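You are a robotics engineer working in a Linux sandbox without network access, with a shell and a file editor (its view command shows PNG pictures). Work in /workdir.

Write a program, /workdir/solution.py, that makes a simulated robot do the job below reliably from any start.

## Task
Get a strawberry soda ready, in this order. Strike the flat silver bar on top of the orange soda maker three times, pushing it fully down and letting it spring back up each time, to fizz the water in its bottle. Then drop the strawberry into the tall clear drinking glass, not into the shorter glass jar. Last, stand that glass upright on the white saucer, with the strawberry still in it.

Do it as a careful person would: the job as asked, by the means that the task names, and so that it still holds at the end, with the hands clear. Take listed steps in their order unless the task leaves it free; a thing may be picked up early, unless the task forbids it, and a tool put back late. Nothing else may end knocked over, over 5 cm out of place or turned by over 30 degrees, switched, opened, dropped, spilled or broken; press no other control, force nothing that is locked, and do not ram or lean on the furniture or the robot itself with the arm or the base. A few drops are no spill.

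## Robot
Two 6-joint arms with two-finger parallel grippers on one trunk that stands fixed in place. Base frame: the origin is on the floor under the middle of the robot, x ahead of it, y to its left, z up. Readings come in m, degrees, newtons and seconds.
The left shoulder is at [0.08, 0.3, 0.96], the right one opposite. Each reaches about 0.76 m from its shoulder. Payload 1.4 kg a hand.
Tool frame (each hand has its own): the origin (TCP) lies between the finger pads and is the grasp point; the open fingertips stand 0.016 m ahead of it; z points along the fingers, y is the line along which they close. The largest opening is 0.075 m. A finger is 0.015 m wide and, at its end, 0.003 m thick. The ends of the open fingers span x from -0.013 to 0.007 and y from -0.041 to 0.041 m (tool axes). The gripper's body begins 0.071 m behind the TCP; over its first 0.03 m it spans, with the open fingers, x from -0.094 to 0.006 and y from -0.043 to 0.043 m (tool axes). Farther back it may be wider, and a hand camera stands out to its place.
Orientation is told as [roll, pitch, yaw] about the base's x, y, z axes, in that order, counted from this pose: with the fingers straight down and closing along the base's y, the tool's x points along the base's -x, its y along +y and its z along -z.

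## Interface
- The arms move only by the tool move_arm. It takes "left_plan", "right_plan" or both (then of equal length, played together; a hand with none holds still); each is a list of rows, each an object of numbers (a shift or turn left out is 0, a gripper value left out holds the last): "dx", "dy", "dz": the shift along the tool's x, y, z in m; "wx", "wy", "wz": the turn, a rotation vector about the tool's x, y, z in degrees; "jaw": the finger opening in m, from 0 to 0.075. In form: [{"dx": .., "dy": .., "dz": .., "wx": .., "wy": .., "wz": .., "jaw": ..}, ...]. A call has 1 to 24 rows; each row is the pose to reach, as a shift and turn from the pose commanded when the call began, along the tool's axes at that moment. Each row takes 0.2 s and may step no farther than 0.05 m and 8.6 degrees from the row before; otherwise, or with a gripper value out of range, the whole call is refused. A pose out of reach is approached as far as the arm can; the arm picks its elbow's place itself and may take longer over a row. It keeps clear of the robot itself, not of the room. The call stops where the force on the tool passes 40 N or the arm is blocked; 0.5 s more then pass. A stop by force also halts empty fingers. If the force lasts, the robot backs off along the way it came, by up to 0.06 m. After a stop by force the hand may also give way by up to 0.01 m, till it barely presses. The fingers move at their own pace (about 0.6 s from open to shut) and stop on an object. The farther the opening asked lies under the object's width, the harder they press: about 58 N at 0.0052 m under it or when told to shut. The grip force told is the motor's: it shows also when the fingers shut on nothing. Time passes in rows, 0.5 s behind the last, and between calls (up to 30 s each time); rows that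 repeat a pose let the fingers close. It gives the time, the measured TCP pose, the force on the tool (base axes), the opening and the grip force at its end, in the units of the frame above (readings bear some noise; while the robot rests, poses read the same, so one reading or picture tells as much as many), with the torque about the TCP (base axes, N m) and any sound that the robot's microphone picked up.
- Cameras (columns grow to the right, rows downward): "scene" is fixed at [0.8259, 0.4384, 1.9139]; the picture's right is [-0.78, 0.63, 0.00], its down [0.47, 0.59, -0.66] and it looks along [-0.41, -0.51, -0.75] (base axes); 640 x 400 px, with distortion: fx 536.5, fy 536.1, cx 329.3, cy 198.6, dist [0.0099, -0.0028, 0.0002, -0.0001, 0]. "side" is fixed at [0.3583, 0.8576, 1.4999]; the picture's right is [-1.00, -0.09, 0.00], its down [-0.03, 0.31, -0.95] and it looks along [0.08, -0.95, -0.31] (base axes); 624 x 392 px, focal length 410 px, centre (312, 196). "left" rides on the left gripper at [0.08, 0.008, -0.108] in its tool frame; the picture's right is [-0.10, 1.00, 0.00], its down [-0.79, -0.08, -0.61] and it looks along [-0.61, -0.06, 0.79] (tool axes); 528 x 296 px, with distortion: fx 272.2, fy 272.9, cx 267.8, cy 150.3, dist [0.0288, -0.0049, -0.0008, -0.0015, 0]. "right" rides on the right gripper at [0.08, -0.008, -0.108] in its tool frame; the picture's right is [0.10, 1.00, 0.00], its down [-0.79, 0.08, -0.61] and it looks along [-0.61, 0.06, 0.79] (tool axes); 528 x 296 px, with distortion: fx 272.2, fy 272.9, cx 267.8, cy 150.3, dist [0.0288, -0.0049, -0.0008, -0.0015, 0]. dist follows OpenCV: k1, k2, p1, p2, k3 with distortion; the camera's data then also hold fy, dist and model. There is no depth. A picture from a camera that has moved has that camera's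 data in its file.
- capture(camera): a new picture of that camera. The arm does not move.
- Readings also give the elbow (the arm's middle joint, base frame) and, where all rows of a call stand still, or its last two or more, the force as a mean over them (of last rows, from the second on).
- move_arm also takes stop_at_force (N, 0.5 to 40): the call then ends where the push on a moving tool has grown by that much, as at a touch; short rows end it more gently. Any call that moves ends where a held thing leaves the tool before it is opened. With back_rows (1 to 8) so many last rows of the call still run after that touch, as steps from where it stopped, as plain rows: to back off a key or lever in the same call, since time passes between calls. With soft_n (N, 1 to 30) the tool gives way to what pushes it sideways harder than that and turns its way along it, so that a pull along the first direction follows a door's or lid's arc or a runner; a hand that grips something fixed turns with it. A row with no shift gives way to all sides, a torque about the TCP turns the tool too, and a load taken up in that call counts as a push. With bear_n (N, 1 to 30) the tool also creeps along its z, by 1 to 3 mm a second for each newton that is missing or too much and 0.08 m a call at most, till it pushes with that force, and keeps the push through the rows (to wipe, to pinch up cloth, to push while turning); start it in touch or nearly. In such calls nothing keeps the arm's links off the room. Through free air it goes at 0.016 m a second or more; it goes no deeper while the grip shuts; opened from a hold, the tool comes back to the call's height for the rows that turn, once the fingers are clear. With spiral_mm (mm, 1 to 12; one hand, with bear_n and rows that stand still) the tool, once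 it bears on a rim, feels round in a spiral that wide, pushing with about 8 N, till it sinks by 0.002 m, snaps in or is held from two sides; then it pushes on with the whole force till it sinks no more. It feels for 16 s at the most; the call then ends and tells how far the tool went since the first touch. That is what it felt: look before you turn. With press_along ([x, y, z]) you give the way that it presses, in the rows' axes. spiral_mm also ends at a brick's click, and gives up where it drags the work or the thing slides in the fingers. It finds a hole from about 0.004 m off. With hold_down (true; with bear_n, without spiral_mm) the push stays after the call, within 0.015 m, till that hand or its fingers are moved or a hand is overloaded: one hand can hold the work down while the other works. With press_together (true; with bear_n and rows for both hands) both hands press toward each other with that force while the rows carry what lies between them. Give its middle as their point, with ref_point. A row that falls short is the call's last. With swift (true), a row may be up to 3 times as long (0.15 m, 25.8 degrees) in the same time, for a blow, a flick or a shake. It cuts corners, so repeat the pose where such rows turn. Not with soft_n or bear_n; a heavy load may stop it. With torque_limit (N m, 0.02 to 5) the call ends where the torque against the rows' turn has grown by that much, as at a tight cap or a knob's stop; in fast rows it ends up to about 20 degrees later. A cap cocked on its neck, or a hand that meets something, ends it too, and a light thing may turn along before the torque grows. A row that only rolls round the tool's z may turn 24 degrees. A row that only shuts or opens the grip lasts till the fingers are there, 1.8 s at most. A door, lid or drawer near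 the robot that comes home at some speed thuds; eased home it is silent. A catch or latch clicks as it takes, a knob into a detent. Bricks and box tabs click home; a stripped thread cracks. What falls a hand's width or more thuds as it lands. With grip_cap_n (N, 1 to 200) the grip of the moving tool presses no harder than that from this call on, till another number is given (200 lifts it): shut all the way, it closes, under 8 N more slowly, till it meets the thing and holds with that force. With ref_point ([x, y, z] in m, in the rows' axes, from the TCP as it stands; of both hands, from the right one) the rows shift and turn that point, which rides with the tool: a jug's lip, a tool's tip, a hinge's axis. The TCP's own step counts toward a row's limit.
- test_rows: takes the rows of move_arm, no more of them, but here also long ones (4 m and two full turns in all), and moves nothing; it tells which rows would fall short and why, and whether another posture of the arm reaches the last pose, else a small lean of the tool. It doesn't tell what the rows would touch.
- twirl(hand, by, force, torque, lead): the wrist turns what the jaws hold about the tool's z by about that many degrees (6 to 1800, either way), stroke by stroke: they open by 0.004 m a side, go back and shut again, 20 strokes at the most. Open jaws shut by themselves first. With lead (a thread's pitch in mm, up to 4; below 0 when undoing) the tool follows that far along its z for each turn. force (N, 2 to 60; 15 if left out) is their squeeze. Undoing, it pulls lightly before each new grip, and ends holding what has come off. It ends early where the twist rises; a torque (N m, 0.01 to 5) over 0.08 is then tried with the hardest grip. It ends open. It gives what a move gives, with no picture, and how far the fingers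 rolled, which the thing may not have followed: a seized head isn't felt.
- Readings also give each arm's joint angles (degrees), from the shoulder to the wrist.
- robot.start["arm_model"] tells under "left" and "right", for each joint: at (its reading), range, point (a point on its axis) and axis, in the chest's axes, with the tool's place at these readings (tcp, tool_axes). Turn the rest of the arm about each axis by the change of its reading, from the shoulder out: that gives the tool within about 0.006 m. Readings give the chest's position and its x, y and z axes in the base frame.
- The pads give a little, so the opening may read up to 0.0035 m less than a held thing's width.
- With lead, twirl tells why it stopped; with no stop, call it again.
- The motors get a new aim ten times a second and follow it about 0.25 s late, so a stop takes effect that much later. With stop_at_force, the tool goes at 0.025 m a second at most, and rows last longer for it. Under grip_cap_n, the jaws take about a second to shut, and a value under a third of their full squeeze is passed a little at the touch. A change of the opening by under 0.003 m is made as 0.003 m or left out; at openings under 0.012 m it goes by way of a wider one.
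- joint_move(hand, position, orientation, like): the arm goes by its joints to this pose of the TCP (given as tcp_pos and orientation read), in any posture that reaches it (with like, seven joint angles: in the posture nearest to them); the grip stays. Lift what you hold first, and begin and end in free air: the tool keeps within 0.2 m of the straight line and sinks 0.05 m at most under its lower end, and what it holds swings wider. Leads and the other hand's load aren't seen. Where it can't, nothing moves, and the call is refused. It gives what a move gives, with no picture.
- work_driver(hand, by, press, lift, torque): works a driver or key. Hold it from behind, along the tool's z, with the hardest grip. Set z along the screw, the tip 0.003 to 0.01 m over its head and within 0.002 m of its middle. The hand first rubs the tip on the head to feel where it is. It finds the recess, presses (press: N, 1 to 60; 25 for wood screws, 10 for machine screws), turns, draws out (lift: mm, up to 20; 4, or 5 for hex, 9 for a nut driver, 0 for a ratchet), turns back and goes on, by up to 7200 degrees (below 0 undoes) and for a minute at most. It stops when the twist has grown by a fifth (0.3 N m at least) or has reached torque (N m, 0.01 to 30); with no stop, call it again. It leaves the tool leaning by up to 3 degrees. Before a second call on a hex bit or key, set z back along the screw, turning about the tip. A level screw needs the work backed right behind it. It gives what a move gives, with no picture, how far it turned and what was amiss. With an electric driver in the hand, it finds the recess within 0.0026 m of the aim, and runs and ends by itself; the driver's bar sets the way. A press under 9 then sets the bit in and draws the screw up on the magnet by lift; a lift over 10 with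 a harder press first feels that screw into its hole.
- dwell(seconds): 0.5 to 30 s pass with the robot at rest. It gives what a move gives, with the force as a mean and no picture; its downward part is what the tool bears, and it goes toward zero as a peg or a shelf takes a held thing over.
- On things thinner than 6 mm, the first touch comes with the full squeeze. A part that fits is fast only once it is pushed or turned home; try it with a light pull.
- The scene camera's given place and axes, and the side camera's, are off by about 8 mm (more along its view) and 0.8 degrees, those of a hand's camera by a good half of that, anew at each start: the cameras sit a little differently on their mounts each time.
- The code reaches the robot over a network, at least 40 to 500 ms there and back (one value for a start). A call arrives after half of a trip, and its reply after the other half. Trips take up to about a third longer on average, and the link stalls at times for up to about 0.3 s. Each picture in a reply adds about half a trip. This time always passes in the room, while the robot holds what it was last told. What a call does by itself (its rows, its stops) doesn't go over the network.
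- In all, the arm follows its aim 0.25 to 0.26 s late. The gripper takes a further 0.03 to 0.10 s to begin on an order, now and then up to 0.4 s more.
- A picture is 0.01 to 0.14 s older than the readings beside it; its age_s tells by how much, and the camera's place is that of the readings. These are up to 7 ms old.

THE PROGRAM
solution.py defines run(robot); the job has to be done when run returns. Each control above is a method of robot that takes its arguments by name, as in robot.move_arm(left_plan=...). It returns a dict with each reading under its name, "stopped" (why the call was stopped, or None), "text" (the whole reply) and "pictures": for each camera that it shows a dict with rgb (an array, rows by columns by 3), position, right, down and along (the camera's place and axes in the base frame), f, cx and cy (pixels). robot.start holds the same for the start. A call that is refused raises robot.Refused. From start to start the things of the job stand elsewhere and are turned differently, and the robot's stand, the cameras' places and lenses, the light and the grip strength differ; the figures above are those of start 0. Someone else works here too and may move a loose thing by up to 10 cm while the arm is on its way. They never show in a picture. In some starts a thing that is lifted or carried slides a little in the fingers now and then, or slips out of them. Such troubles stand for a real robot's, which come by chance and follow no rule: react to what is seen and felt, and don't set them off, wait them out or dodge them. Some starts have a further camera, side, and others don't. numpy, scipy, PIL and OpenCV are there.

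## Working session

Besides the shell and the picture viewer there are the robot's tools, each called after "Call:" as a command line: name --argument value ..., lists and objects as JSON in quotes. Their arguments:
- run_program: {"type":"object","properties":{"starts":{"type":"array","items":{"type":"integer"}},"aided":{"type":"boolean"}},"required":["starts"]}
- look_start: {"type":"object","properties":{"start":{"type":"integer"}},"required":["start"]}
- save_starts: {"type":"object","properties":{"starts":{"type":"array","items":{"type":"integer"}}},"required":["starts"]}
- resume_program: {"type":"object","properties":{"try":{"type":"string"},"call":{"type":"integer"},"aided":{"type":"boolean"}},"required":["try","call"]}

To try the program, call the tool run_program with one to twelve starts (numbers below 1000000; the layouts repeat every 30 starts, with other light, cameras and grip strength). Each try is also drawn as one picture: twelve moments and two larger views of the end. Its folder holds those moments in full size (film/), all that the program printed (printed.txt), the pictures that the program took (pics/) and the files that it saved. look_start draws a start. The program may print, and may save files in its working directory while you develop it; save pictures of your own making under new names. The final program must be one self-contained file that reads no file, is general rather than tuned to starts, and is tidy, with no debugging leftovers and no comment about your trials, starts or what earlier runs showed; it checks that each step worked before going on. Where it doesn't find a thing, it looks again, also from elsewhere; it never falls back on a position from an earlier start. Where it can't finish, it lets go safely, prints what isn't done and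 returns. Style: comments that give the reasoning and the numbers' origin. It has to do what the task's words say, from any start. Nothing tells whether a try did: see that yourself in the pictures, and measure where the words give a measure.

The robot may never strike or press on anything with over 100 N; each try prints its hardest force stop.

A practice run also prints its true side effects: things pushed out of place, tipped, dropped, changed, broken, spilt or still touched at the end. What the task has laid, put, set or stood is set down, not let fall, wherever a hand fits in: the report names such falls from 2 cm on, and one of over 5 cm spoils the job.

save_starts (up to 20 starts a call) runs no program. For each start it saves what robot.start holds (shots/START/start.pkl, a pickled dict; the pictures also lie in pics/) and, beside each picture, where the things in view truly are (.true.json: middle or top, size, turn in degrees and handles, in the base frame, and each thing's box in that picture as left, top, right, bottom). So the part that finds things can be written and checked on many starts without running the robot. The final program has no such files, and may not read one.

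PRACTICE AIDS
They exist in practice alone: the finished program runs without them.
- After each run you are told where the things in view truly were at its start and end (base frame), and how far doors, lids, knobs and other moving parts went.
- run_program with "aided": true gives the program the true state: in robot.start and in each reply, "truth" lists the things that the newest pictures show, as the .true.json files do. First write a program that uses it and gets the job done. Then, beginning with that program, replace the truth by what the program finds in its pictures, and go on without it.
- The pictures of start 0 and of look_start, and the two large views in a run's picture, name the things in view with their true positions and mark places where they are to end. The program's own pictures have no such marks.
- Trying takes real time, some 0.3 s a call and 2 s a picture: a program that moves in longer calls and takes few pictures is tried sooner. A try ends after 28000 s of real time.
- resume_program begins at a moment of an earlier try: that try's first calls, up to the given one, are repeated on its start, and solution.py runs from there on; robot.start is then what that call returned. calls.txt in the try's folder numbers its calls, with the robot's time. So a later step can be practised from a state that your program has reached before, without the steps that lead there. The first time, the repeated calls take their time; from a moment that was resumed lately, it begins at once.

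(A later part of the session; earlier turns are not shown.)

```bash
cd /workdir/dev && ls -la && cat build.sh && wc -l p*.py && cat force3.py
```

```text
total 18044
drwxr-xr-x 4 agent agent    4096 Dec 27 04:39 .
drwxr-xr-x 7 agent agent    4096 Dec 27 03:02 ..
-rwxr-xr-x 1 agent agent     290 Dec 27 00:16 build.sh
-rw-r--r-- 1 agent agent    2090 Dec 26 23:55 common.py
-rw-r--r-- 1 agent agent    2268 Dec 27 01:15 devtail.py
-rw-r--r-- 1 agent agent    1282 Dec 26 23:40 e1.py
-rw-r--r-- 1 agent agent    1297 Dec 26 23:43 e2.py
-rw-r--r-- 1 agent agent    3511 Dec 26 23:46 e3.py
-rw-r--r-- 1 agent agent    2836 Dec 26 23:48 e4.py
-rw-r--r-- 1 agent agent    2386 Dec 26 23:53 e5.py
-rw-r--r-- 1 agent agent     322 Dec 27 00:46 ed.py
-rw-r--r-- 1 agent agent  496340 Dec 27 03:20 ev.pkl
-rw-r--r-- 1 agent agent    2984 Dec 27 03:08 ev.py
-rw-r--r-- 1 agent agent     599 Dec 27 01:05 evs.py
-rw-r--r-- 1 agent agent    4804 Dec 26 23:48 explib.py
-rw-r--r-- 1 agent agent     938 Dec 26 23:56 f1.py
-rw-r--r-- 1 agent agent    2245 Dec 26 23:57 f2.py
-rw-r--r-- 1 agent agent     582 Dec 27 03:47 force.py
-rw-r--r-- 1 agent agent     380 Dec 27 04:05 force2.py
-rw-r--r-- 1 agent agent     535 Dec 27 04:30 force3.py
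-rw-r--r-- 1 agent agent    1031 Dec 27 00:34 log.py
-rw-r--r-- 1 agent agent 2440221 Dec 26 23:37 m0.png
-rw-r--r-- 1 agent agent 2412002 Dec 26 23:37 m1.png
-rw-r--r-- 1 agent agent 2441668 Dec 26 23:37 m2.png
-rw-r--r-- 1 agent agent 2497108 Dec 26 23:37 m3.png
-rw-r--r-- 1 agent agent 2476409 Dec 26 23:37 m4.png
-rw-r--r-- 1 agent agent    1878 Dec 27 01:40 mkset.py
-rw-r--r-- 1 agent agent     156 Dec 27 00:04 mods.py
-rw-r--r-- 1 agent agent 1463876 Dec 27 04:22 o.png
-rw-r--r-- 1 agent agent  935983 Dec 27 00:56 o1.png
-rw-r--r-- 1 agent agent 1259518 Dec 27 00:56 o2.png
drwxr-xr-x 2 agent agent    4096 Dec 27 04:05 old
-rw-r--r-- 1 agent agent    1601 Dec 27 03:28 p0_head.py
-rw-r--r-- 1 agent agent    6498 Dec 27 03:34 p1_vis.py
-rw-r--r-- 1 agent agent   14326 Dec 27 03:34 p2_find.py
-rw-r--r-- 1 agent agent   12824 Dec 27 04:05 p3_arm.py
-rw-r--r-- 1 agent agent   31345 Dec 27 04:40 p4_job.py
drwxr-xr-x 2 agent agent    4096 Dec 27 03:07 sets
-rw-r--r-- 1 agent agent     512 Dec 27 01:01 sets.py
-rw-r--r-- 1 agent agent    1533 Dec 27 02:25 show.py
-rw-r--r-- 1 agent agent     695 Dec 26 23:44 showlog.py
-rw-r--r-- 1 agent agent    1364 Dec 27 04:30 summ.py
-rw-r--r-- 1 agent agent    1268 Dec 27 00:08 t1.py
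-rw-r--r-- 1 agent agent     396 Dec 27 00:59 t10.py
-rw-r--r-- 1 agent agent     281 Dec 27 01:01 t11.py
-rw-r--r-- 1 agent agent     614 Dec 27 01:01 t12.py
-rw-r--r-- 1 agent agent     445 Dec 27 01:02 t13.py
-rw-r--r-- 1 agent agent    1388 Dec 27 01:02 t14.py
-rw-r--r-- 1 agent agent     555 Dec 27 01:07 t15.py
-rw-r--r-- 1 agent agent     929 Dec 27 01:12 t16.py
-rw-r--r-- 1 agent agent     693 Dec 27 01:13 t17.py
-rw-r--r-- 1 agent agent     537 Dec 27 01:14 t18.py
-rw-r--r-- 1 agent agent     647 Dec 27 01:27 t19.py
-rw-r--r-- 1 agent agent    1056 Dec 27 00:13 t2.py
-rw-r--r-- 1 agent agent    1074 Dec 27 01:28 t20.py
-rw-r--r-- 1 agent agent     534 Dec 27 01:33 t21.py
-rw-r--r-- 1 agent agent   93807 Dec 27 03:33 t22.pkl
-rw-r--r-- 1 agent agent    1388 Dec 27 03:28 t22.py
-rw-r--r-- 1 agent agent    1197 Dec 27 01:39 t23.py
-rw-r--r-- 1 agent agent    1314 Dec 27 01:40 t24.py
-rw-r--r-- 1 agent agent    1442 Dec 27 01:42 t25.py
-rw-r--r-- 1 agent agent    3278 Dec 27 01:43 t26.py
-rw-r--r-- 1 agent agent     390 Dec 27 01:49 t27.py
-rw-r--r-- 1 agent agent     815 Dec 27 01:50 t28.py
-rw-r--r-- 1 agent agent    1515 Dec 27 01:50 t29.py
-rw-r--r-- 1 agent agent    3673 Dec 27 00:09 t3.py
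-rw-r--r-- 1 agent agent    1178 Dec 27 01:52 t30.py
-rw-r--r-- 1 agent agent     603 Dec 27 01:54 t31.py
-rw-r--r-- 1 agent agent    1186 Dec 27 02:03 t32.py
-rw-r--r-- 1 agent agent    1106 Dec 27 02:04 t33.py
-rw-r--r-- 1 agent agent     916 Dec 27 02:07 t34.py
-rw-r--r-- 1 agent agent    1320 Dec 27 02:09 t35.py
-rw-r--r-- 1 agent agent     480 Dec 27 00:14 t4.py
-rw-r--r-- 1 agent agent     796 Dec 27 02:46 t40.py
-rw-r--r-- 1 agent agent    1592 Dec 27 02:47 t41.py
-rw-r--r-- 1 agent agent     875 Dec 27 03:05 t42.py
-rw-r--r-- 1 agent agent     607 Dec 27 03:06 t43.py
-rw-r--r-- 1 agent agent     979 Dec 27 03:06 t44.py
-rw-r--r-- 1 agent agent     990 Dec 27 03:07 t45.py
-rw-r--r-- 1 agent agent     563 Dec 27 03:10 t46.py
-rw-r--r-- 1 agent agent     628 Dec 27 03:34 t47.py
-rw-r--r-- 1 agent agent    1060 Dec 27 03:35 t48.py
-rw-r--r-- 1 agent agent     373 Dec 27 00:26 t5.py
-rw-r--r-- 1 agent agent     922 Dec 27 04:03 t50.py
-rw-r--r-- 1 agent agent     761 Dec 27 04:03 t51.py
-rw-r--r-- 1 agent agent     661 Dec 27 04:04 t52.py
-rw-r--r-- 1 agent agent     606 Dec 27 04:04 t53.py
-rw-r--r-- 1 agent agent    1952 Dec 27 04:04 t54.py
-rw-r--r-- 1 agent agent    1998 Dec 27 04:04 t55.py
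-rw-r--r-- 1 agent agent     777 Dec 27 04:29 t56.py
-rw-r--r-- 1 agent agent     782 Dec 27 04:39 t57.py
-rw-r--r-- 1 agent agent     506 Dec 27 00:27 t6.py
-rw-r--r-- 1 agent agent     786 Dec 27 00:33 t7.py
-rw-r--r-- 1 agent agent     830 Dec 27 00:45 t8.py
-rw-r--r-- 1 agent agent     770 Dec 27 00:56 t9.py
-rw-r--r-- 1 agent agent     489 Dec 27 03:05 tl.py
-rw-r--r-- 1 agent agent    2480 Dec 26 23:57 v0.py
-rw-r--r-- 1 agent agent    3541 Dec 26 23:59 v1.py
-rw-r--r-- 1 agent agent    2831 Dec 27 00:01 v2.py
-rw-r--r-- 1 agent agent     330 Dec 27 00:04 v3.py
-rw-r--r-- 1 agent agent     782 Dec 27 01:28 x1.py
-rw-r--r-- 1 agent agent     732 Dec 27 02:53 x_head.py
-rw-r--r-- 1 agent agent     657 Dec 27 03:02 x_tail.py
-rw-r--r-- 1 agent agent 1496244 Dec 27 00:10 z.png
#!/bin/bash
# dev: with harness;  final: without
cd /workdir/dev
if [ "$1" = final ]; then cat p[0-9]_*.py | grep -v '#DEV' > ../solution.py; else cat p[0-9]_*.py devtail.py > ../solution.py; fi
python3 -c "import ast;ast.parse(open('/workdir/solution.py').read())" && wc -l ../solution.py
   48 p0_head.py
  110 p1_vis.py
  280 p2_find.py
  240 p3_arm.py
  612 p4_job.py
 1290 total

# ---- practice only: let the berry fall on the way, to exercise picking it up where it lands ----
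_release = Job.release_berry
_F = {'n': 2}
def release_berry(self, arm):
    if _F['n']:
        _F['n'] -= 1
        self.travel(arm, *self.vantage(arm, GLASS, self.places[GLASS]))
        arm.release(arm.gap + 0.003); arm.follow([arm.aim], 0.0)
        raise Setback('forced fall')
    return _release(self, arm)
Job.release_berry = release_berry
Job.fizz = lambda self: bool(self.inspect(MAKER))
Job.place_glass = lambda self: True
```

```bash
cd /workdir/dev && cat p0_head.py p3_arm.py
```

```text
"""Fizz the water, drop the strawberry into the glass, stand the glass on the saucer.

The fixed cameras only tell roughly where to look. The arms are soft and their readings are off
by up to a centimetre, so every touch is aimed from the camera on the hand that makes it.
Lengths are in m, in the base frame unless said otherwise.
"""
import contextlib
import itertools
from dataclasses import dataclass

import cv2
import numpy as np
from scipy.spatial.transform import Rotation

UP = np.array([0.0, 0.0, 1.0])

# Sizes of the kitchen and its things, as measured.
COUNTER = 0.89
GLASS_HEIGHT, GLASS_RADIUS, GLASS_FLOOR = 0.11, 0.036, 0.008
JAR_HEIGHT = 0.085
SAUCER_HEIGHT, SAUCER_RADIUS, SAUCER_FLOOR = 0.023, 0.07, 0.005
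BERRY_RADIUS = 0.0135

# Where each arm's upright first axis meets the height of its shoulder.
BASES = {"left": np.array([0.06, 0.3, 0.96]), "right": np.array([0.06, -0.3, 0.96])}


def unit(vectors):
    return vectors / (np.linalg.norm(vectors, axis=-1, keepdims=True) + 1e-12)


def flat(vector):
    return vector * [1.0, 1.0, 0.0]


def apart(a, b):
    """Distance as seen from above."""
    return np.linalg.norm(flat(a - b), axis=-1)


def spread_over(start, end, count):
    """A column of evenly spread values that keeps half a step off both ends."""
    return start + (end - start) * ((np.arange(count) + 0.5) / count)[:, None]


def in_working_area(places):
    """Ahead of the robot's stand, and no farther than a slanted hand reaches at the counter."""
    return (places[..., 0] > 0.25) & (np.minimum(*(apart(places, base) for base in BASES.values())) < 0.69)


# ---------------------------------------------------------------------------------------------
# The arms. A hand's pose is (place of the TCP, tool axes as columns).
# ---------------------------------------------------------------------------------------------

FINGERS_DOWN = np.diag([-1.0, 1.0, -1.0])
CAMERA_AT = np.array([0.08, 0.0, -0.108])  # tool frame
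TRAVEL_HEIGHT = 1.055                      # of the TCP: the fingertips pass 0.04 over the glass
WIDE_OPEN = 0.075

# From the robot's arm_model: first axis to shoulder, upper arm, forearm (set off from the elbow's
# zero by BEND), the link between the wrist's pitch and yaw, and that yaw axis in the tool frame.
SHOULDER, UPPER_ARM, FOREARM, BEND, WRIST_LINK = 0.02, 0.264, 0.2522, np.radians(13.76), 0.074
WRIST_AT = np.array([-0.0438, 0.0, -0.1664])
# Joint ranges, less room for the corrections that come on top of a plan. The elbow's least angle
# keeps the arm from being stretched straight.
JOINTS_LOW = np.radians([-100, -70, 35, -83, -75, -108])
JOINTS_HIGH = np.radians([100, 105, 163, 83, 75, 108])

# One finger as the hand's camera sees it: (x, y beyond its inner face, z) in the tool frame.
FINGER_INNER = np.array([(-0.004, 0.0004, 0.016), (-0.013, -0.0012, 0.0), (-0.024, -0.0004, -0.0125),
                         (-0.035, 0.0012, -0.025), (-0.06, 0.0016, -0.04)])
FINGER_OUTER = np.array([(0.004, 0.0046, 0.015), (0.0045, 0.0066, 0.0), (0.005, 0.0122, -0.02),
                         (0.006, 0.0198, -0.04)])
FINGER_TIP = np.array([(0.003, 0.0, 0.016), (0.003, 0.003, 0.016)])
FINGER_ROOT = np.array([(x, y, -0.06) for x in (0.007, -0.08) for y in (0.0, 0.026)])


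def toward(heading):
    return np.array([np.cos(np.radians(heading)), np.sin(np.radians(heading)), 0.0])


def attitude(heading, tilt):
    """Tool axes with a level grip, the fingers raised by `tilt` degrees from down toward `heading`."""
    return Rotation.from_euler("ZY", [heading, -tilt], degrees=True).as_matrix() @ FINGERS_DOWN


def heading_and_tilt(axes):
    heading = np.degrees(np.arctan2(-axes[0, 1], axes[1, 1]))
    return heading, np.degrees(np.arctan2(axes[:, 2] @ toward(heading), -axes[2, 2]))


def turn_between(axes, other):
    """The rotation vector from one set of axes to another, in the former."""
    return Rotation.from_matrix(axes.T @ other).as_rotvec()


def straight(start, end, pace):
    """Poses on a straight line, at most `pace` apart and turning 190 degrees for each m of it."""
    turn = turn_between(start[1], end[1])
    count = int(np.ceil(max(np.linalg.norm(end[0] - start[0]), 0.3 * np.linalg.norm(turn), 1e-6) / pace))
    return [(start[0] + part * (end[0] - start[0]), start[1] @ Rotation.from_rotvec(part * turn).as_matrix())
            for part in np.arange(1, count + 1) / count]


def along(corners, count):
    """Evenly spaced points of a broken line."""
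    way = np.r_[0, np.cumsum(np.linalg.norm(np.diff(corners, axis=0), axis=1))]
    return np.stack([np.interp(np.linspace(0, way[-1], count), way, column) for column in corners.T], 1)


def on_fingers(points, gap):
    """Points of the one finger, placed on each of the two."""
    return [(points + [0, gap / 2, 0]) * [1, hand, 1] for hand in (1, -1)]


def hand_points(gap):
    """Points all over the hand, in the tool frame: fingers, body and wrist, camera on its stalk."""
    finger = np.vstack([along(FINGER_INNER, 9), along(FINGER_OUTER, 7), FINGER_ROOT])
    body = list(itertools.product(np.linspace(-0.094, 0.006, 6), np.linspace(-0.05, 0.05, 5), (-0.071, -0.1, -0.14)))
    stalk = along(np.array([(0.0, 0.0, -0.12), CAMERA_AT]), 5)
    return np.vstack([*on_fingers(finger, gap), body, stalk, block(CAMERA_AT - 0.02, CAMERA_AT + 0.02, 0.01)])


class Setback(Exception):
    """This attempt has failed; the step starts again from a fresh look."""


class Arm:
    """One arm. Its joints are soft, so it keeps apart what it was told (aim) and where it is."""

    def __init__(self, robot, side):
        self.robot, self.side, self.base = robot, side, BASES[side]
        self.outward = 1 if side == "left" else -1
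        self.mount_error = np.zeros(3)  # where the camera sits, less where it is said to; tool frame
        self.load = None                # the name of what it holds
        self.read(robot.start)
        self.aim = self.place, self.axes

    def read(self, reply):
        self.place = np.array(reply[self.side + "_tcp_pos"], float)
        self.axes = Rotation.from_euler("xyz", reply[self.side + "_orientation"], degrees=True).as_matrix() @ FINGERS_DOWN
        self.gap = reply[self.side + "_finger_gap"]

    # Geometry

    def heading_to(self, place):
        return np.degrees(np.arctan2(place[1] - self.base[1], place[0] - self.base[0]))

    def joints(self, place, axes):
        """Joint angles for a pose, elbow up. Beyond reach, those of the stretched arm."""
        wrist, fingers = place + axes @ WRIST_AT - self.base, axes[:, 2]
        out = unit(flat(wrist))
        across = np.cross(UP, out)
        pitch = np.arctan2(fingers @ out, fingers[2]) % (2 * np.pi)
        link = np.sin(pitch) * out + np.cos(pitch) * UP
        ahead, above = wrist @ out - WRIST_LINK * np.sin(pitch) - SHOULDER, wrist[2] - WRIST_LINK * np.cos(pitch)
        elbow = np.arccos(np.clip((ahead ** 2 + above ** 2 - UPPER_ARM ** 2 - FOREARM ** 2)
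                                  / (2 * UPPER_ARM * FOREARM), -1, 1))
        shoulder = np.arctan2(ahead, above) - np.arctan2(FOREARM * np.sin(elbow), UPPER_ARM + FOREARM * np.cos(elbow))
        yaw = np.arcsin(np.clip(fingers @ across, -1, 1))
        unrolled = across * np.cos(yaw) - link * np.sin(yaw)
        roll = np.arctan2(np.cross(unrolled, axes[:, 1]) @ fingers, unrolled @ axes[:, 1])
        return np.array([np.arctan2(out[1], out[0]), shoulder, elbow + BEND, pitch - shoulder - elbow - BEND, yaw, roll])

    def pose_at(self, joints):
        swing, shoulder, elbow, wrist, yaw, roll = joints
        out = toward(np.degrees(swing))
        upper, fore, link = (np.sin(angle) * out + np.cos(angle) * UP
                             for angle in (shoulder, shoulder + elbow - BEND, shoulder + elbow + wrist))
        fingers = link * np.cos(yaw) + np.cross(UP, out) * np.sin(yaw)
        unrolled = np.cross(UP, out) * np.cos(yaw) - link * np.sin(yaw)
        closing = unrolled * np.cos(roll) + np.cross(fingers, unrolled) * np.sin(roll)
        axes = np.stack([np.cross(closing, fingers), closing, fingers], 1)
        return self.base + SHOULDER * out + UPPER_ARM * upper + FOREARM * fore + WRIST_LINK * link - axes @ WRIST_AT, axes

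    def reaches(self, place, axes):
        joints = self.joints(place, axes)
        return bool(np.all((JOINTS_LOW < joints) & (joints < JOINTS_HIGH)))

    def steepest(self, place, heading, least_tilt):
        """The pose here with the least tilt that is in reach (raised fingers reach farther), or None."""
        poses = ((place, attitude(heading, tilt)) for tilt in np.arange(least_tilt, 121, 5))
        return next((pose for pose in poses if self.reaches(*pose)), None)

    def over(self, place, axes):
        """The pose at travelling height straight above this one, or None."""
        heading, tilt = heading_and_tilt(axes)
        return (self.steepest(flat(place) + TRAVEL_HEIGHT * UP, heading, tilt)
                or self.steepest(flat(place) + TRAVEL_HEIGHT * UP, self.heading_to(place), 20))

    def drawn_in(self, heading):
        """A pose from which the arm can swing round clear of all that stands on the counter."""
        return self.base + 0.25 * toward(heading) + 0.15 * UP, attitude(heading, 25)

    # Moving

    def follow(self, poses, jaw=None, **options):
        """Aim at the poses in turn, and give the last reply. Only a blow may end in a stop."""
        for first in range(0, len(poses), 24):
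            batch, (origin, axes) = poses[first:first + 24], self.aim
            rows = [dict(zip(("dx", "dy", "dz", "wx", "wy", "wz"),
                             map(float, [*axes.T @ (place - origin), *np.degrees(turn_between(axes, turned))])),
                         **({} if jaw is None else {"jaw": float(jaw)})) for place, turned in batch]
            reply = self.robot.move_arm(**{self.side + "_plan": rows}, **options)
            self.read(reply)
            # After a stop, or a row that fell short, the robot aims at where the hand has got to.
            cut_short = reply["stopped"] or "out of reach" in reply["text"]
            self.aim = (self.place, self.axes) if cut_short else batch[-1]
            if self.load and (self.gap < self.held_gap - 0.01 or "left the tool" in (reply["stopped"] or "")):
                lost, self.load = self.load, None
                raise Setback(f"the {lost} slipped out of the fingers")
            if reply["stopped"] and not options.get("swift"):
                raise Setback(reply["stopped"])
        return reply

    def hang_free(self):
        """In free air a hand rests within 0.008 and 0.025 rad of its aim; any more is our error since a stop."""
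        turn = Rotation.from_rotvec(np.clip(turn_between(self.axes, self.aim[1]), -0.025, 0.025))
        self.aim = self.place + np.clip(self.aim[0] - self.place, -0.008, 0.008), self.axes @ turn.as_matrix()

    def line(self, place, axes, pace=0.03, **options):
        return self.follow(straight(self.aim, (place, axes), pace), **options)

    def swing(self, place, axes, pace=0.04, **options):
        """Go by even turns of the joints: unlike a straight line, that never leaves the arm's reach."""
        start, end = self.joints(*self.aim), self.joints(place, axes)
        for count in itertools.count(1):
            poses = [self.aim] + [self.pose_at(joints) for joints in np.linspace(start, end, count + 1)[1:]]
            if all(len(straight(a, b, pace)) == 1 for a, b in zip(poses, poses[1:])):
                return self.follow(poses[1:], **options)

    def glide(self, place, axes, **options):
        """Go straight, which keeps the height and stays over the counter, if all the way is in reach."""
        in_reach = all(self.reaches(*pose) for pose in straight(self.aim, (place, axes), 0.03))
        return (self.line if in_reach else self.swing)(place, axes, **options)

    def shift(self, place, axes=None, pace=0.02, **options):
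        """Move the aim by what the hand lacks to this pose, which makes up for its sag."""
        turned = self.aim[1] if axes is None else axes @ self.axes.T @ self.aim[1]
        return self.line(self.aim[0] + place - self.place, turned, pace, **options)

    def settle(self, place, axes=None, within=0.002):
        """Shift till the hand is there; the joints' friction swallows part of each small move."""
        for _ in range(6):
            if np.linalg.norm(place - self.place) > within:
                self.shift(place, axes)

    def grip(self, name, force, least, most):
        """Shut the fingers on a thing whose width is between `least` and `most`."""
        self.follow([self.aim], 0.0, grip_cap_n=force)
        note(name, 'gap', self.gap)  #DEV
        if not least < self.gap < most:
            raise Setback(f"the fingers missed the {name}")
        self.load, self.held_gap = name, self.gap

    def release(self, jaw):
        self.load = None
        self.follow([self.aim], jaw)

    # Seeing

    def snapshot(self):
        return self.robot.capture(camera=self.side)["pictures"][self.side], self.place, self.axes, self.gap

    def view(self, picture, place, axes, gap):
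        picture = {**picture, "position": picture["position"] + axes @ self.mount_error}
        view = View(picture, doubt=0.055)  # the hand is turned 2 to 6 degrees off its reading
        for finger in on_fingers(np.vstack([FINGER_INNER, FINGER_OUTER, FINGER_ROOT]), gap):
            view.hide(place + finger @ axes.T)
        return view

    def look(self):
        return self.view(*self.snapshot())

    def calibrate(self, snapshots):
        """Find where the camera sits on the hand, from the edges of the dark fingers."""
        views = [(View(picture), *rest) for picture, *rest in snapshots]
        edges = ((along(FINGER_INNER, 16), (0, 1, 0)), (along(FINGER_OUTER, 20), (0, -1, 0)),
                 (along(FINGER_TIP, 3), (0, 0, -1)))

        def score(errors, width):
            steps = [view.step("light", view.edge(place + (points - errors[:, None]) @ axes.T,
                                                  axes @ (np.array(inward) * [1, hand, 1])), width)
                     for view, place, axes, gap in views for curve, inward in edges
                     for hand, points in zip((1, -1), on_fingers(curve, gap))]
            return np.tanh(-np.nan_to_num(np.hstack(steps)) / 0.8).mean(1)

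        self.mount_error = refine(score, [np.zeros(3)], [0.006] * 3, [8, 4, 2, 1.5])[0]
```

```bash
cd /workdir/dev && cat p4_job.py | head -330
```

```text
# ---------------------------------------------------------------------------------------------
# The job
# ---------------------------------------------------------------------------------------------

class Unfinished(Exception):
    """The job can't be taken further."""


MAKER, BERRY, GLASS, SAUCER = "soda maker", "strawberry", "glass", "saucer"
FINDERS = {MAKER: find_makers, BERRY: find_berries, GLASS: find_glasses, SAUCER: find_saucers}
ENOUGH = {MAKER: 0.55, BERRY: 0.5, GLASS: 0.37, SAUCER: 0.4}  # the least scores that count as seen
SIZES = {GLASS: (GLASS_RADIUS, GLASS_HEIGHT), SAUCER: (SAUCER_RADIUS, SAUCER_HEIGHT)}
COUNTER_MIDDLE = np.array([0.5, 0.0, COUNTER])
NUDGED = 0.14  # how far from its last place a thing is sought: someone's 0.1 m, and our own error

BERRY_JAW = 0.05
BERRY_PAD = np.array([-0.001, 0.0, 0.008])  # the spot of the pads that takes the berry; tool frame
BERRY_WAIST = 0.013                         # its height then, which leaves the tips 0.004 off the counter
GLASS_WAIST = 0.062  # over the glass's centre of weight, and the gripper's body clears the rim by 0.012
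CARRY_LIFT = 2 * SAUCER_HEIGHT  # clears the saucer even if the glass slides by 0.02, yet is no long fall


@dataclass
class Hold:
    """How the glass sits in the hand."""
    foot: np.ndarray     # its foot, in the tool frame
    tilt: float          # the hand's tilt that keeps it upright
    berry: float = None  # how high over the foot the top of the berry in it was first seen
    slid: float = 0.0

    def pose(self, place, heading):
        """The hand's pose that has the glass upright with its foot at this place."""
        axes = attitude(heading, self.tilt)
        return place - axes @ self.foot, axes

    def watch(self, arm):
        """Follow the glass as it slides. That hardly shows on the glass, but well on the berry in it."""
        view, foot = arm.look(), arm.place + arm.axes @ self.foot
        ray = over_berry(view)
        level = view.eye[2] + apart(view.eye, foot) * ray[2] / np.linalg.norm(flat(ray)) - foot[2]
        if self.berry is None:
            self.berry = level
        self.foot = self.foot + (level - self.berry) * UP @ arm.axes
        note('watch', level - self.berry, self.foot, arm.gap, view=view, found=[])  #DEV
        self.slid += self.berry - level
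        # Held near its rim, the glass hangs askew by up to 12 degrees; so it is put down and gripped anew.
        if self.slid > 0.01:
            self.slid = 0.0
            raise Setback("the glass has slid in the fingers")


class Job:
    def __init__(self, robot):
        self.robot = robot
        self.arms = [Arm(robot, side) for side in BASES]
        self.working = None  # the arm that is out; the other is parked
        self.places = {}     # where each thing was last seen
        self.leads = {}      # where the last survey puts the things that no close look has found yet
        self.surveys = 0
        self.swerve = 0      # degrees by which the hand heads off the straight way to a thing
        self.strikes = 0
        self.misses = []     # the headings from which the berry, as it lies now, has been missed
        self.handled = False  # whether the fingers have been at the berry
        self.berry_in = False
        self.at_glass = False  # whether the working hand's fingers are at or round the glass
        self.hold = None

    # Getting about

    def rise(self, arm):
        for _ in range(2):
            if arm.place[2] < TRAVEL_HEIGHT - 0.025:
                arm.line(*(arm.over(arm.place, arm.axes) or arm.drawn_in(arm.heading_to(arm.place))))
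            arm.hang_free()

    def park(self):
        arm = self.working
        self.rise(arm)
        arm.swing(*arm.drawn_in(arm.heading_to(arm.place)))
        arm.swing(*arm.drawn_in(35 * arm.outward))
        self.working = None

    def travel(self, arm, place, axes, jaw=WIDE_OPEN):
        """Take a hand to a pose at travelling height or above."""
        if self.working not in (None, arm):
            self.park()
        self.working = arm
        self.rise(arm)
        here, there = arm.heading_to(arm.place), arm.heading_to(place)
        if max(arm.place[2], place[2]) > TRAVEL_HEIGHT + 0.1:  # to or from the bar
            arm.swing(*arm.drawn_in(here))
            arm.swing(*arm.drawn_in(there))
        arm.glide(place, axes, jaw=None if arm.load else jaw)

    def nearest(self, place):
        return min(self.arms, key=lambda arm: apart(arm.base, place))

    def clearance(self, arm, poses, gap, *others):
        """The least room between the hand at these poses and the appliances, its own arm or these things."""
        maker = self.places[MAKER]
        # Upright cylinders, as (place, radius, height over the counter): the soda maker's plate, bottle
        # and column, its neighbours in the row of appliances, and the arm's own post.
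        around = [(maker + [-0.05, 0, 0], 0.095, 0.02), (maker + [-0.05, 0, 0], 0.055, 0.365),
                  (maker + [0.06, 0, 0], 0.06, 0.365), (maker + [0, 0.35, 0], 0.15, 0.365),
                  (maker + [0, -0.35, 0], 0.15, 0.365), (arm.base, 0.05, 0.35)]
        around += [(self.places[name], *SIZES[name]) for name in others]
        points = np.vstack([place + hand_points(gap) @ axes.T for place, axes in poses])
        return min(np.maximum(apart(points, place) - radius, points[:, 2] - COUNTER - height).min()
                   for place, radius, height in around)

    def free_spots(self, *others):
        """Places clear of these things and as far out as glass and saucer, from the middle outward."""
        ahead = (self.places[GLASS][0] + self.places[SAUCER][0]) / 2
        spots = (np.array([ahead, aside, COUNTER]) for aside in sorted(np.arange(-0.3, 0.31, 0.02), key=abs))
        return [spot for spot in spots if all(apart(spot, self.places[name]) > 0.13 for name in others)]

    # Looking

    def survey(self):
        """Sweep the counter with each hand's camera, and list where the things may be."""
        views = []
        for arm in self.arms:
            snapshots = []
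            for heading in ((10, -20, -45), (25, -5, -33))[self.surveys % 2]:
                self.travel(arm, *arm.drawn_in(heading * arm.outward))
                snapshots.append(arm.snapshot())
            # Each pose of the arms hides another part of the counter from the fixed cameras.
            views += [View(self.robot.capture(camera=camera)["pictures"][camera])
                      for camera in ("scene", "side") if camera in self.robot.start["pictures"]]
            if not self.surveys:
                arm.calibrate(snapshots)
            views += [arm.view(*snapshot) for snapshot in snapshots]
        self.surveys += 1
        for view in views: note('survey', view=view, found=[])  #DEV
        for name, find in FINDERS.items():
            if name not in self.places:
                seen = [sighting for view in views for sighting in find(view, COUNTER_MIDDLE, 0.6)
                        if sighting.score > ENOUGH[name] and not (name == GLASS and is_jar(view, sighting))]
                self.leads[name] = self.agree(seen, ENOUGH[name])
        note('leads', self.leads)  #DEV

    @staticmethod
    def agree(sightings, enough):
        """Places that the sightings point to, those with the most support first."""
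        places = np.array([sighting.place for sighting in sightings]).reshape(-1, 3)
        weights = np.array([max(sighting.score - enough, 0) ** 2 for sighting in sightings])
        close = apart(places[:, None], places[None]) < 0.06
        leads = []
        while weights.any() and len(leads) < 3:
            members = close[np.argmax(close @ weights)]
            leads.append(flat(np.average(places, 0, weights * members)) + COUNTER * UP)
            weights[members] = 0
        return leads

    def vantage(self, arm, name, place):
        """A pose whose camera has the thing whole in view, between and just under the fingertips."""
        heading = arm.heading_to(place) + self.swerve
        if name == MAKER:
            return arm.steepest(place + BAR_END - 0.24 * toward(heading) - 0.04 * UP, heading, 50) or arm.drawn_in(heading)
        middle, off_fingers = (GLASS_HEIGHT / 2, 24 if arm.load else 28) if name == GLASS else (0.015, 23)
        for tilt in range(15, 56, 5):
            axes = attitude(heading, tilt)
            camera = axes @ CAMERA_AT
            back = (TRAVEL_HEIGHT + camera[2] - COUNTER - middle) * np.tan(np.radians(tilt + off_fingers))
            pose = flat(place - camera) - back * toward(heading) + TRAVEL_HEIGHT * UP, axes
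            if arm.reaches(*pose):
                return pose
        return arm.drawn_in(heading)

    def spot(self, view, name, near, reach=NUDGED):
        """The thing in this picture, or None. Its place is kept."""
        found = FINDERS[name](view, near, reach)
        if name == GLASS and name not in self.places:
            found = [glass for glass in found if not is_jar(view, glass)]
        note(name, [(s.place.round(3).tolist(), round(s.score, 2), round(s.share, 2)) for s in found[:2]], view=view, found=found)  #DEV
        found = rescue(view, name, near, reach, found)  #DEV
        if not found or found[0].score < ENOUGH[name] * max(found[0].share, 0.45):
            # What lies behind a clear or white thing may hide it, so the next look is from elsewhere.
            self.swerve = {0: 20, 20: -20, -20: 0}[self.swerve]
            return None
        self.places[name] = found[0].place
        return found[0]

    def expect(self, view, name, near, within):
        """The thing, which has to be where the move that is under way was planned for."""
        seen = self.spot(view, name, near)
        if not seen or apart(seen.place, near) > within:
            raise Setback(f"the {name} isn't where it was")
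        return seen

    def guesses(self, name):
        """Where to look for a thing: at its last place, then where one survey after another points."""
        last = self.places.get(name)
        if last is not None:
            yield last
            yield last - 0.08 * unit(flat(last - self.nearest(last).base))  # it may lie under the hand
            del self.places[name]
        for _ in range(2):
            if name not in self.leads:
                self.survey()
            yield from self.leads.pop(name)
        if last is not None:
            self.places[name] = last

    def inspect(self, name, arm=None):
        """Go and see the thing from close by. Gives its sighting and the view."""
        for guess in self.guesses(name):
            for _ in range(3):
                looker = arm or self.nearest(guess)
                self.travel(looker, *self.vantage(looker, name, guess))
                view = looker.look()
                seen = self.spot(view, name, guess)
                if not seen:
                    break
                if apart(seen.place, guess) < 0.035:
                    return seen, view
                guess = seen.place
        raise Unfinished(f"the {name} is nowhere to be seen")

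    def get_ready(self):
        for arm in self.arms:
            # The hands may hang in front of the counter's edge, so first straight up.
            arm.line(flat(arm.place) - [0.005, 0, 0] + max(arm.place[2], 1.01) * UP, attitude(0, 5))
            self.working = arm
            self.park()
        for name in (SAUCER, BERRY, GLASS):
            self.inspect(name)
        return True

    # Fizzing

    def fizz(self):
        maker, _ = self.inspect(MAKER)
        arm, heading = self.working, self.working.heading_to(maker.point(BAR_END))
        # A second look from just before the bar, where the hand's wrong tilt hardly matters.
        before = arm.steepest(maker.point(BAR_END) - 0.1 * toward(heading) - 0.015 * UP, heading, 65)
        if before is None:
            raise Unfinished("the bar is out of reach")
        arm.swing(*before, jaw=0.05)
        bar = self.expect(arm.look(), MAKER, maker.place, 0.06).point(BAR_END)
        # The fingers point a little up, so that their flat undersides meet the bar at its very end.
        # They start 0.048 over it, for which the sagging arm is aimed 0.01 higher, and they
        # overlap it by 0.034, or by less if the arm is too short.
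        for beyond in (0.008, 0.002, -0.004):
            raised = arm.steepest(bar + beyond * toward(heading) + 0.058 * UP, heading, 100)
            if raised and heading_and_tilt(raised[1])[1] < 118:
                break
        if raised is None:
            raise Unfinished("the bar is out of reach")
        note('beyond', beyond)  #DEV
        # Nearly shut, so that the bar can't pass between them.
        arm.swing(bar - 0.07 * toward(heading) + 0.033 * UP, attitude(heading, 90), jaw=0.02)
        try:
            while self.strikes < 3:
                self.strike(arm, raised[0] - 0.01 * UP, raised[1])
        finally:
            arm.line(arm.place - 0.08 * toward(heading), attitude(heading, 90))
        return True

    def strike(self, arm, place, axes):
        """One blow, from this pose down to the bar's stop and up again."""
        heading, tilt = heading_and_tilt(axes)
        # Coming in from before the bar makes sure that it has been free to spring right up.
        arm.line(place - 0.05 * toward(heading), axes)
        arm.shift(place, pace=0.03)
        arm.settle(place, within=0.008)
        note('up', arm.place - place, 'lever', lever())  #DEV
        # The bar clicks halfway, and stops 0.02 down, where it needs some 5 N. The soft arm gives that
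        # only when held back by up to 0.07, while it yields backward and its wrist by 12 degrees.
        # So it is aimed 0.09 past the stop, and it is no mishap if it then calls itself blocked.
        # Three rows make 0.25 m/s; a faster hand meets the stop with over 40 N.
        down = arm.aim[0] - 0.15 * UP + 0.012 * toward(heading), attitude(heading, tilt - 12)
        replies = [arm.follow(straight(arm.aim, down, 0.055), swift=True)]
        note('strike', tilt, arm.place - place, 'lever', lever())  #DEV
        if arm.place[2] < place[2] - 0.095:
            raise Setback("the fingers went past the bar")
        if not replies[0]["stopped"] and arm.place[2] < down[0][2] + 0.085:
            replies.append(arm.follow([(flat(down[0]) + (arm.place[2] - 0.09) * UP, down[1])], swift=True))
            note('deeper', arm.place - place, 'lever', lever())  #DEV
        clicked = any("click" in reply["text"] for reply in replies)
        self.strikes += clicked
        arm.line(place + 0.01 * UP, axes, pace=0.045)
        if not clicked:
            raise Setback("the bar didn't click")

    # The strawberry

    def plan_berry_grip(self, arms, berry):
        """The best (arm, gripping pose, pose just before it) that keeps the hand off the other things."""
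        others = [GLASS, SAUCER] if apart(berry, self.places[SAUCER]) > SAUCER_RADIUS else [GLASS]
        best, least = None, np.inf
        # Tilted by over 45 degrees, the hand's camera would be down on the counter.
        for arm, swerve, tilt in itertools.product(arms, range(-105, 106, 15), range(0, 46, 5)):
            heading = arm.heading_to(berry) + swerve
            axes = attitude(heading, tilt)
            grip = berry + BERRY_WAIST * UP - axes @ BERRY_PAD, axes
            before = grip[0] - 0.04 * axes[:, 2], axes
            cost = (abs(swerve) / 90 + abs(tilt - 20) / 30 + 5 * max(apart(arm.base, self.places[GLASS]) - 0.5, 0)
                    + sum(1.5 * max(np.cos(np.radians(2 * (heading - miss))), 0) for miss in self.misses))
            if cost > least or not (arm.reaches(*grip) and arm.reaches(*before) and arm.over(*before)):
                continue
            way = [grip, *straight(grip, before, 0.02), *straight(before, arm.over(*before), 0.03)]
            room = self.clearance(arm, way, BERRY_JAW, *others)
            cost += 100 * max(0.025 - room, 0)
            if room > 0.002 and cost < least:
                best, least = (arm, grip, before), cost
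        return best

    @staticmethod
    def straddle(arm, goal, sag):
        """Lower the open fingers round the berry, and end with their tips just clear of the counter."""
        # Straight down for the last bit, as tips that meet the counter while going forward wedge.
        arm.settle(goal + 0.012 * UP, within=0.003)
        # In free air the aim sinks up to 0.007 more than the hand does; beyond that, the tips have touched.
        for _ in range(8):
            if arm.place[2] > goal[2] - 0.004 and arm.aim[0][2] - arm.place[2] > sag - 0.008:
                arm.shift(arm.place - 0.004 * UP)
        # Fingers that shut on the counter jam and then lurch, which crushes the berry. A light touch
        # can't be felt, but a hand that has risen by more than its links flex is free.
        lowest = arm.place[2]
        note('lowest', arm.place - goal, arm.aim[0][2] - arm.place[2] - sag)  #DEV
        for _ in range(16):
            if arm.place[2] > lowest + 0.0012:
                return
            arm.shift(flat(goal + arm.place) / 2 + (arm.place[2] + 0.0025) * UP)
        raise Setback("the hand is caught")

    def pick_berry(self):
```

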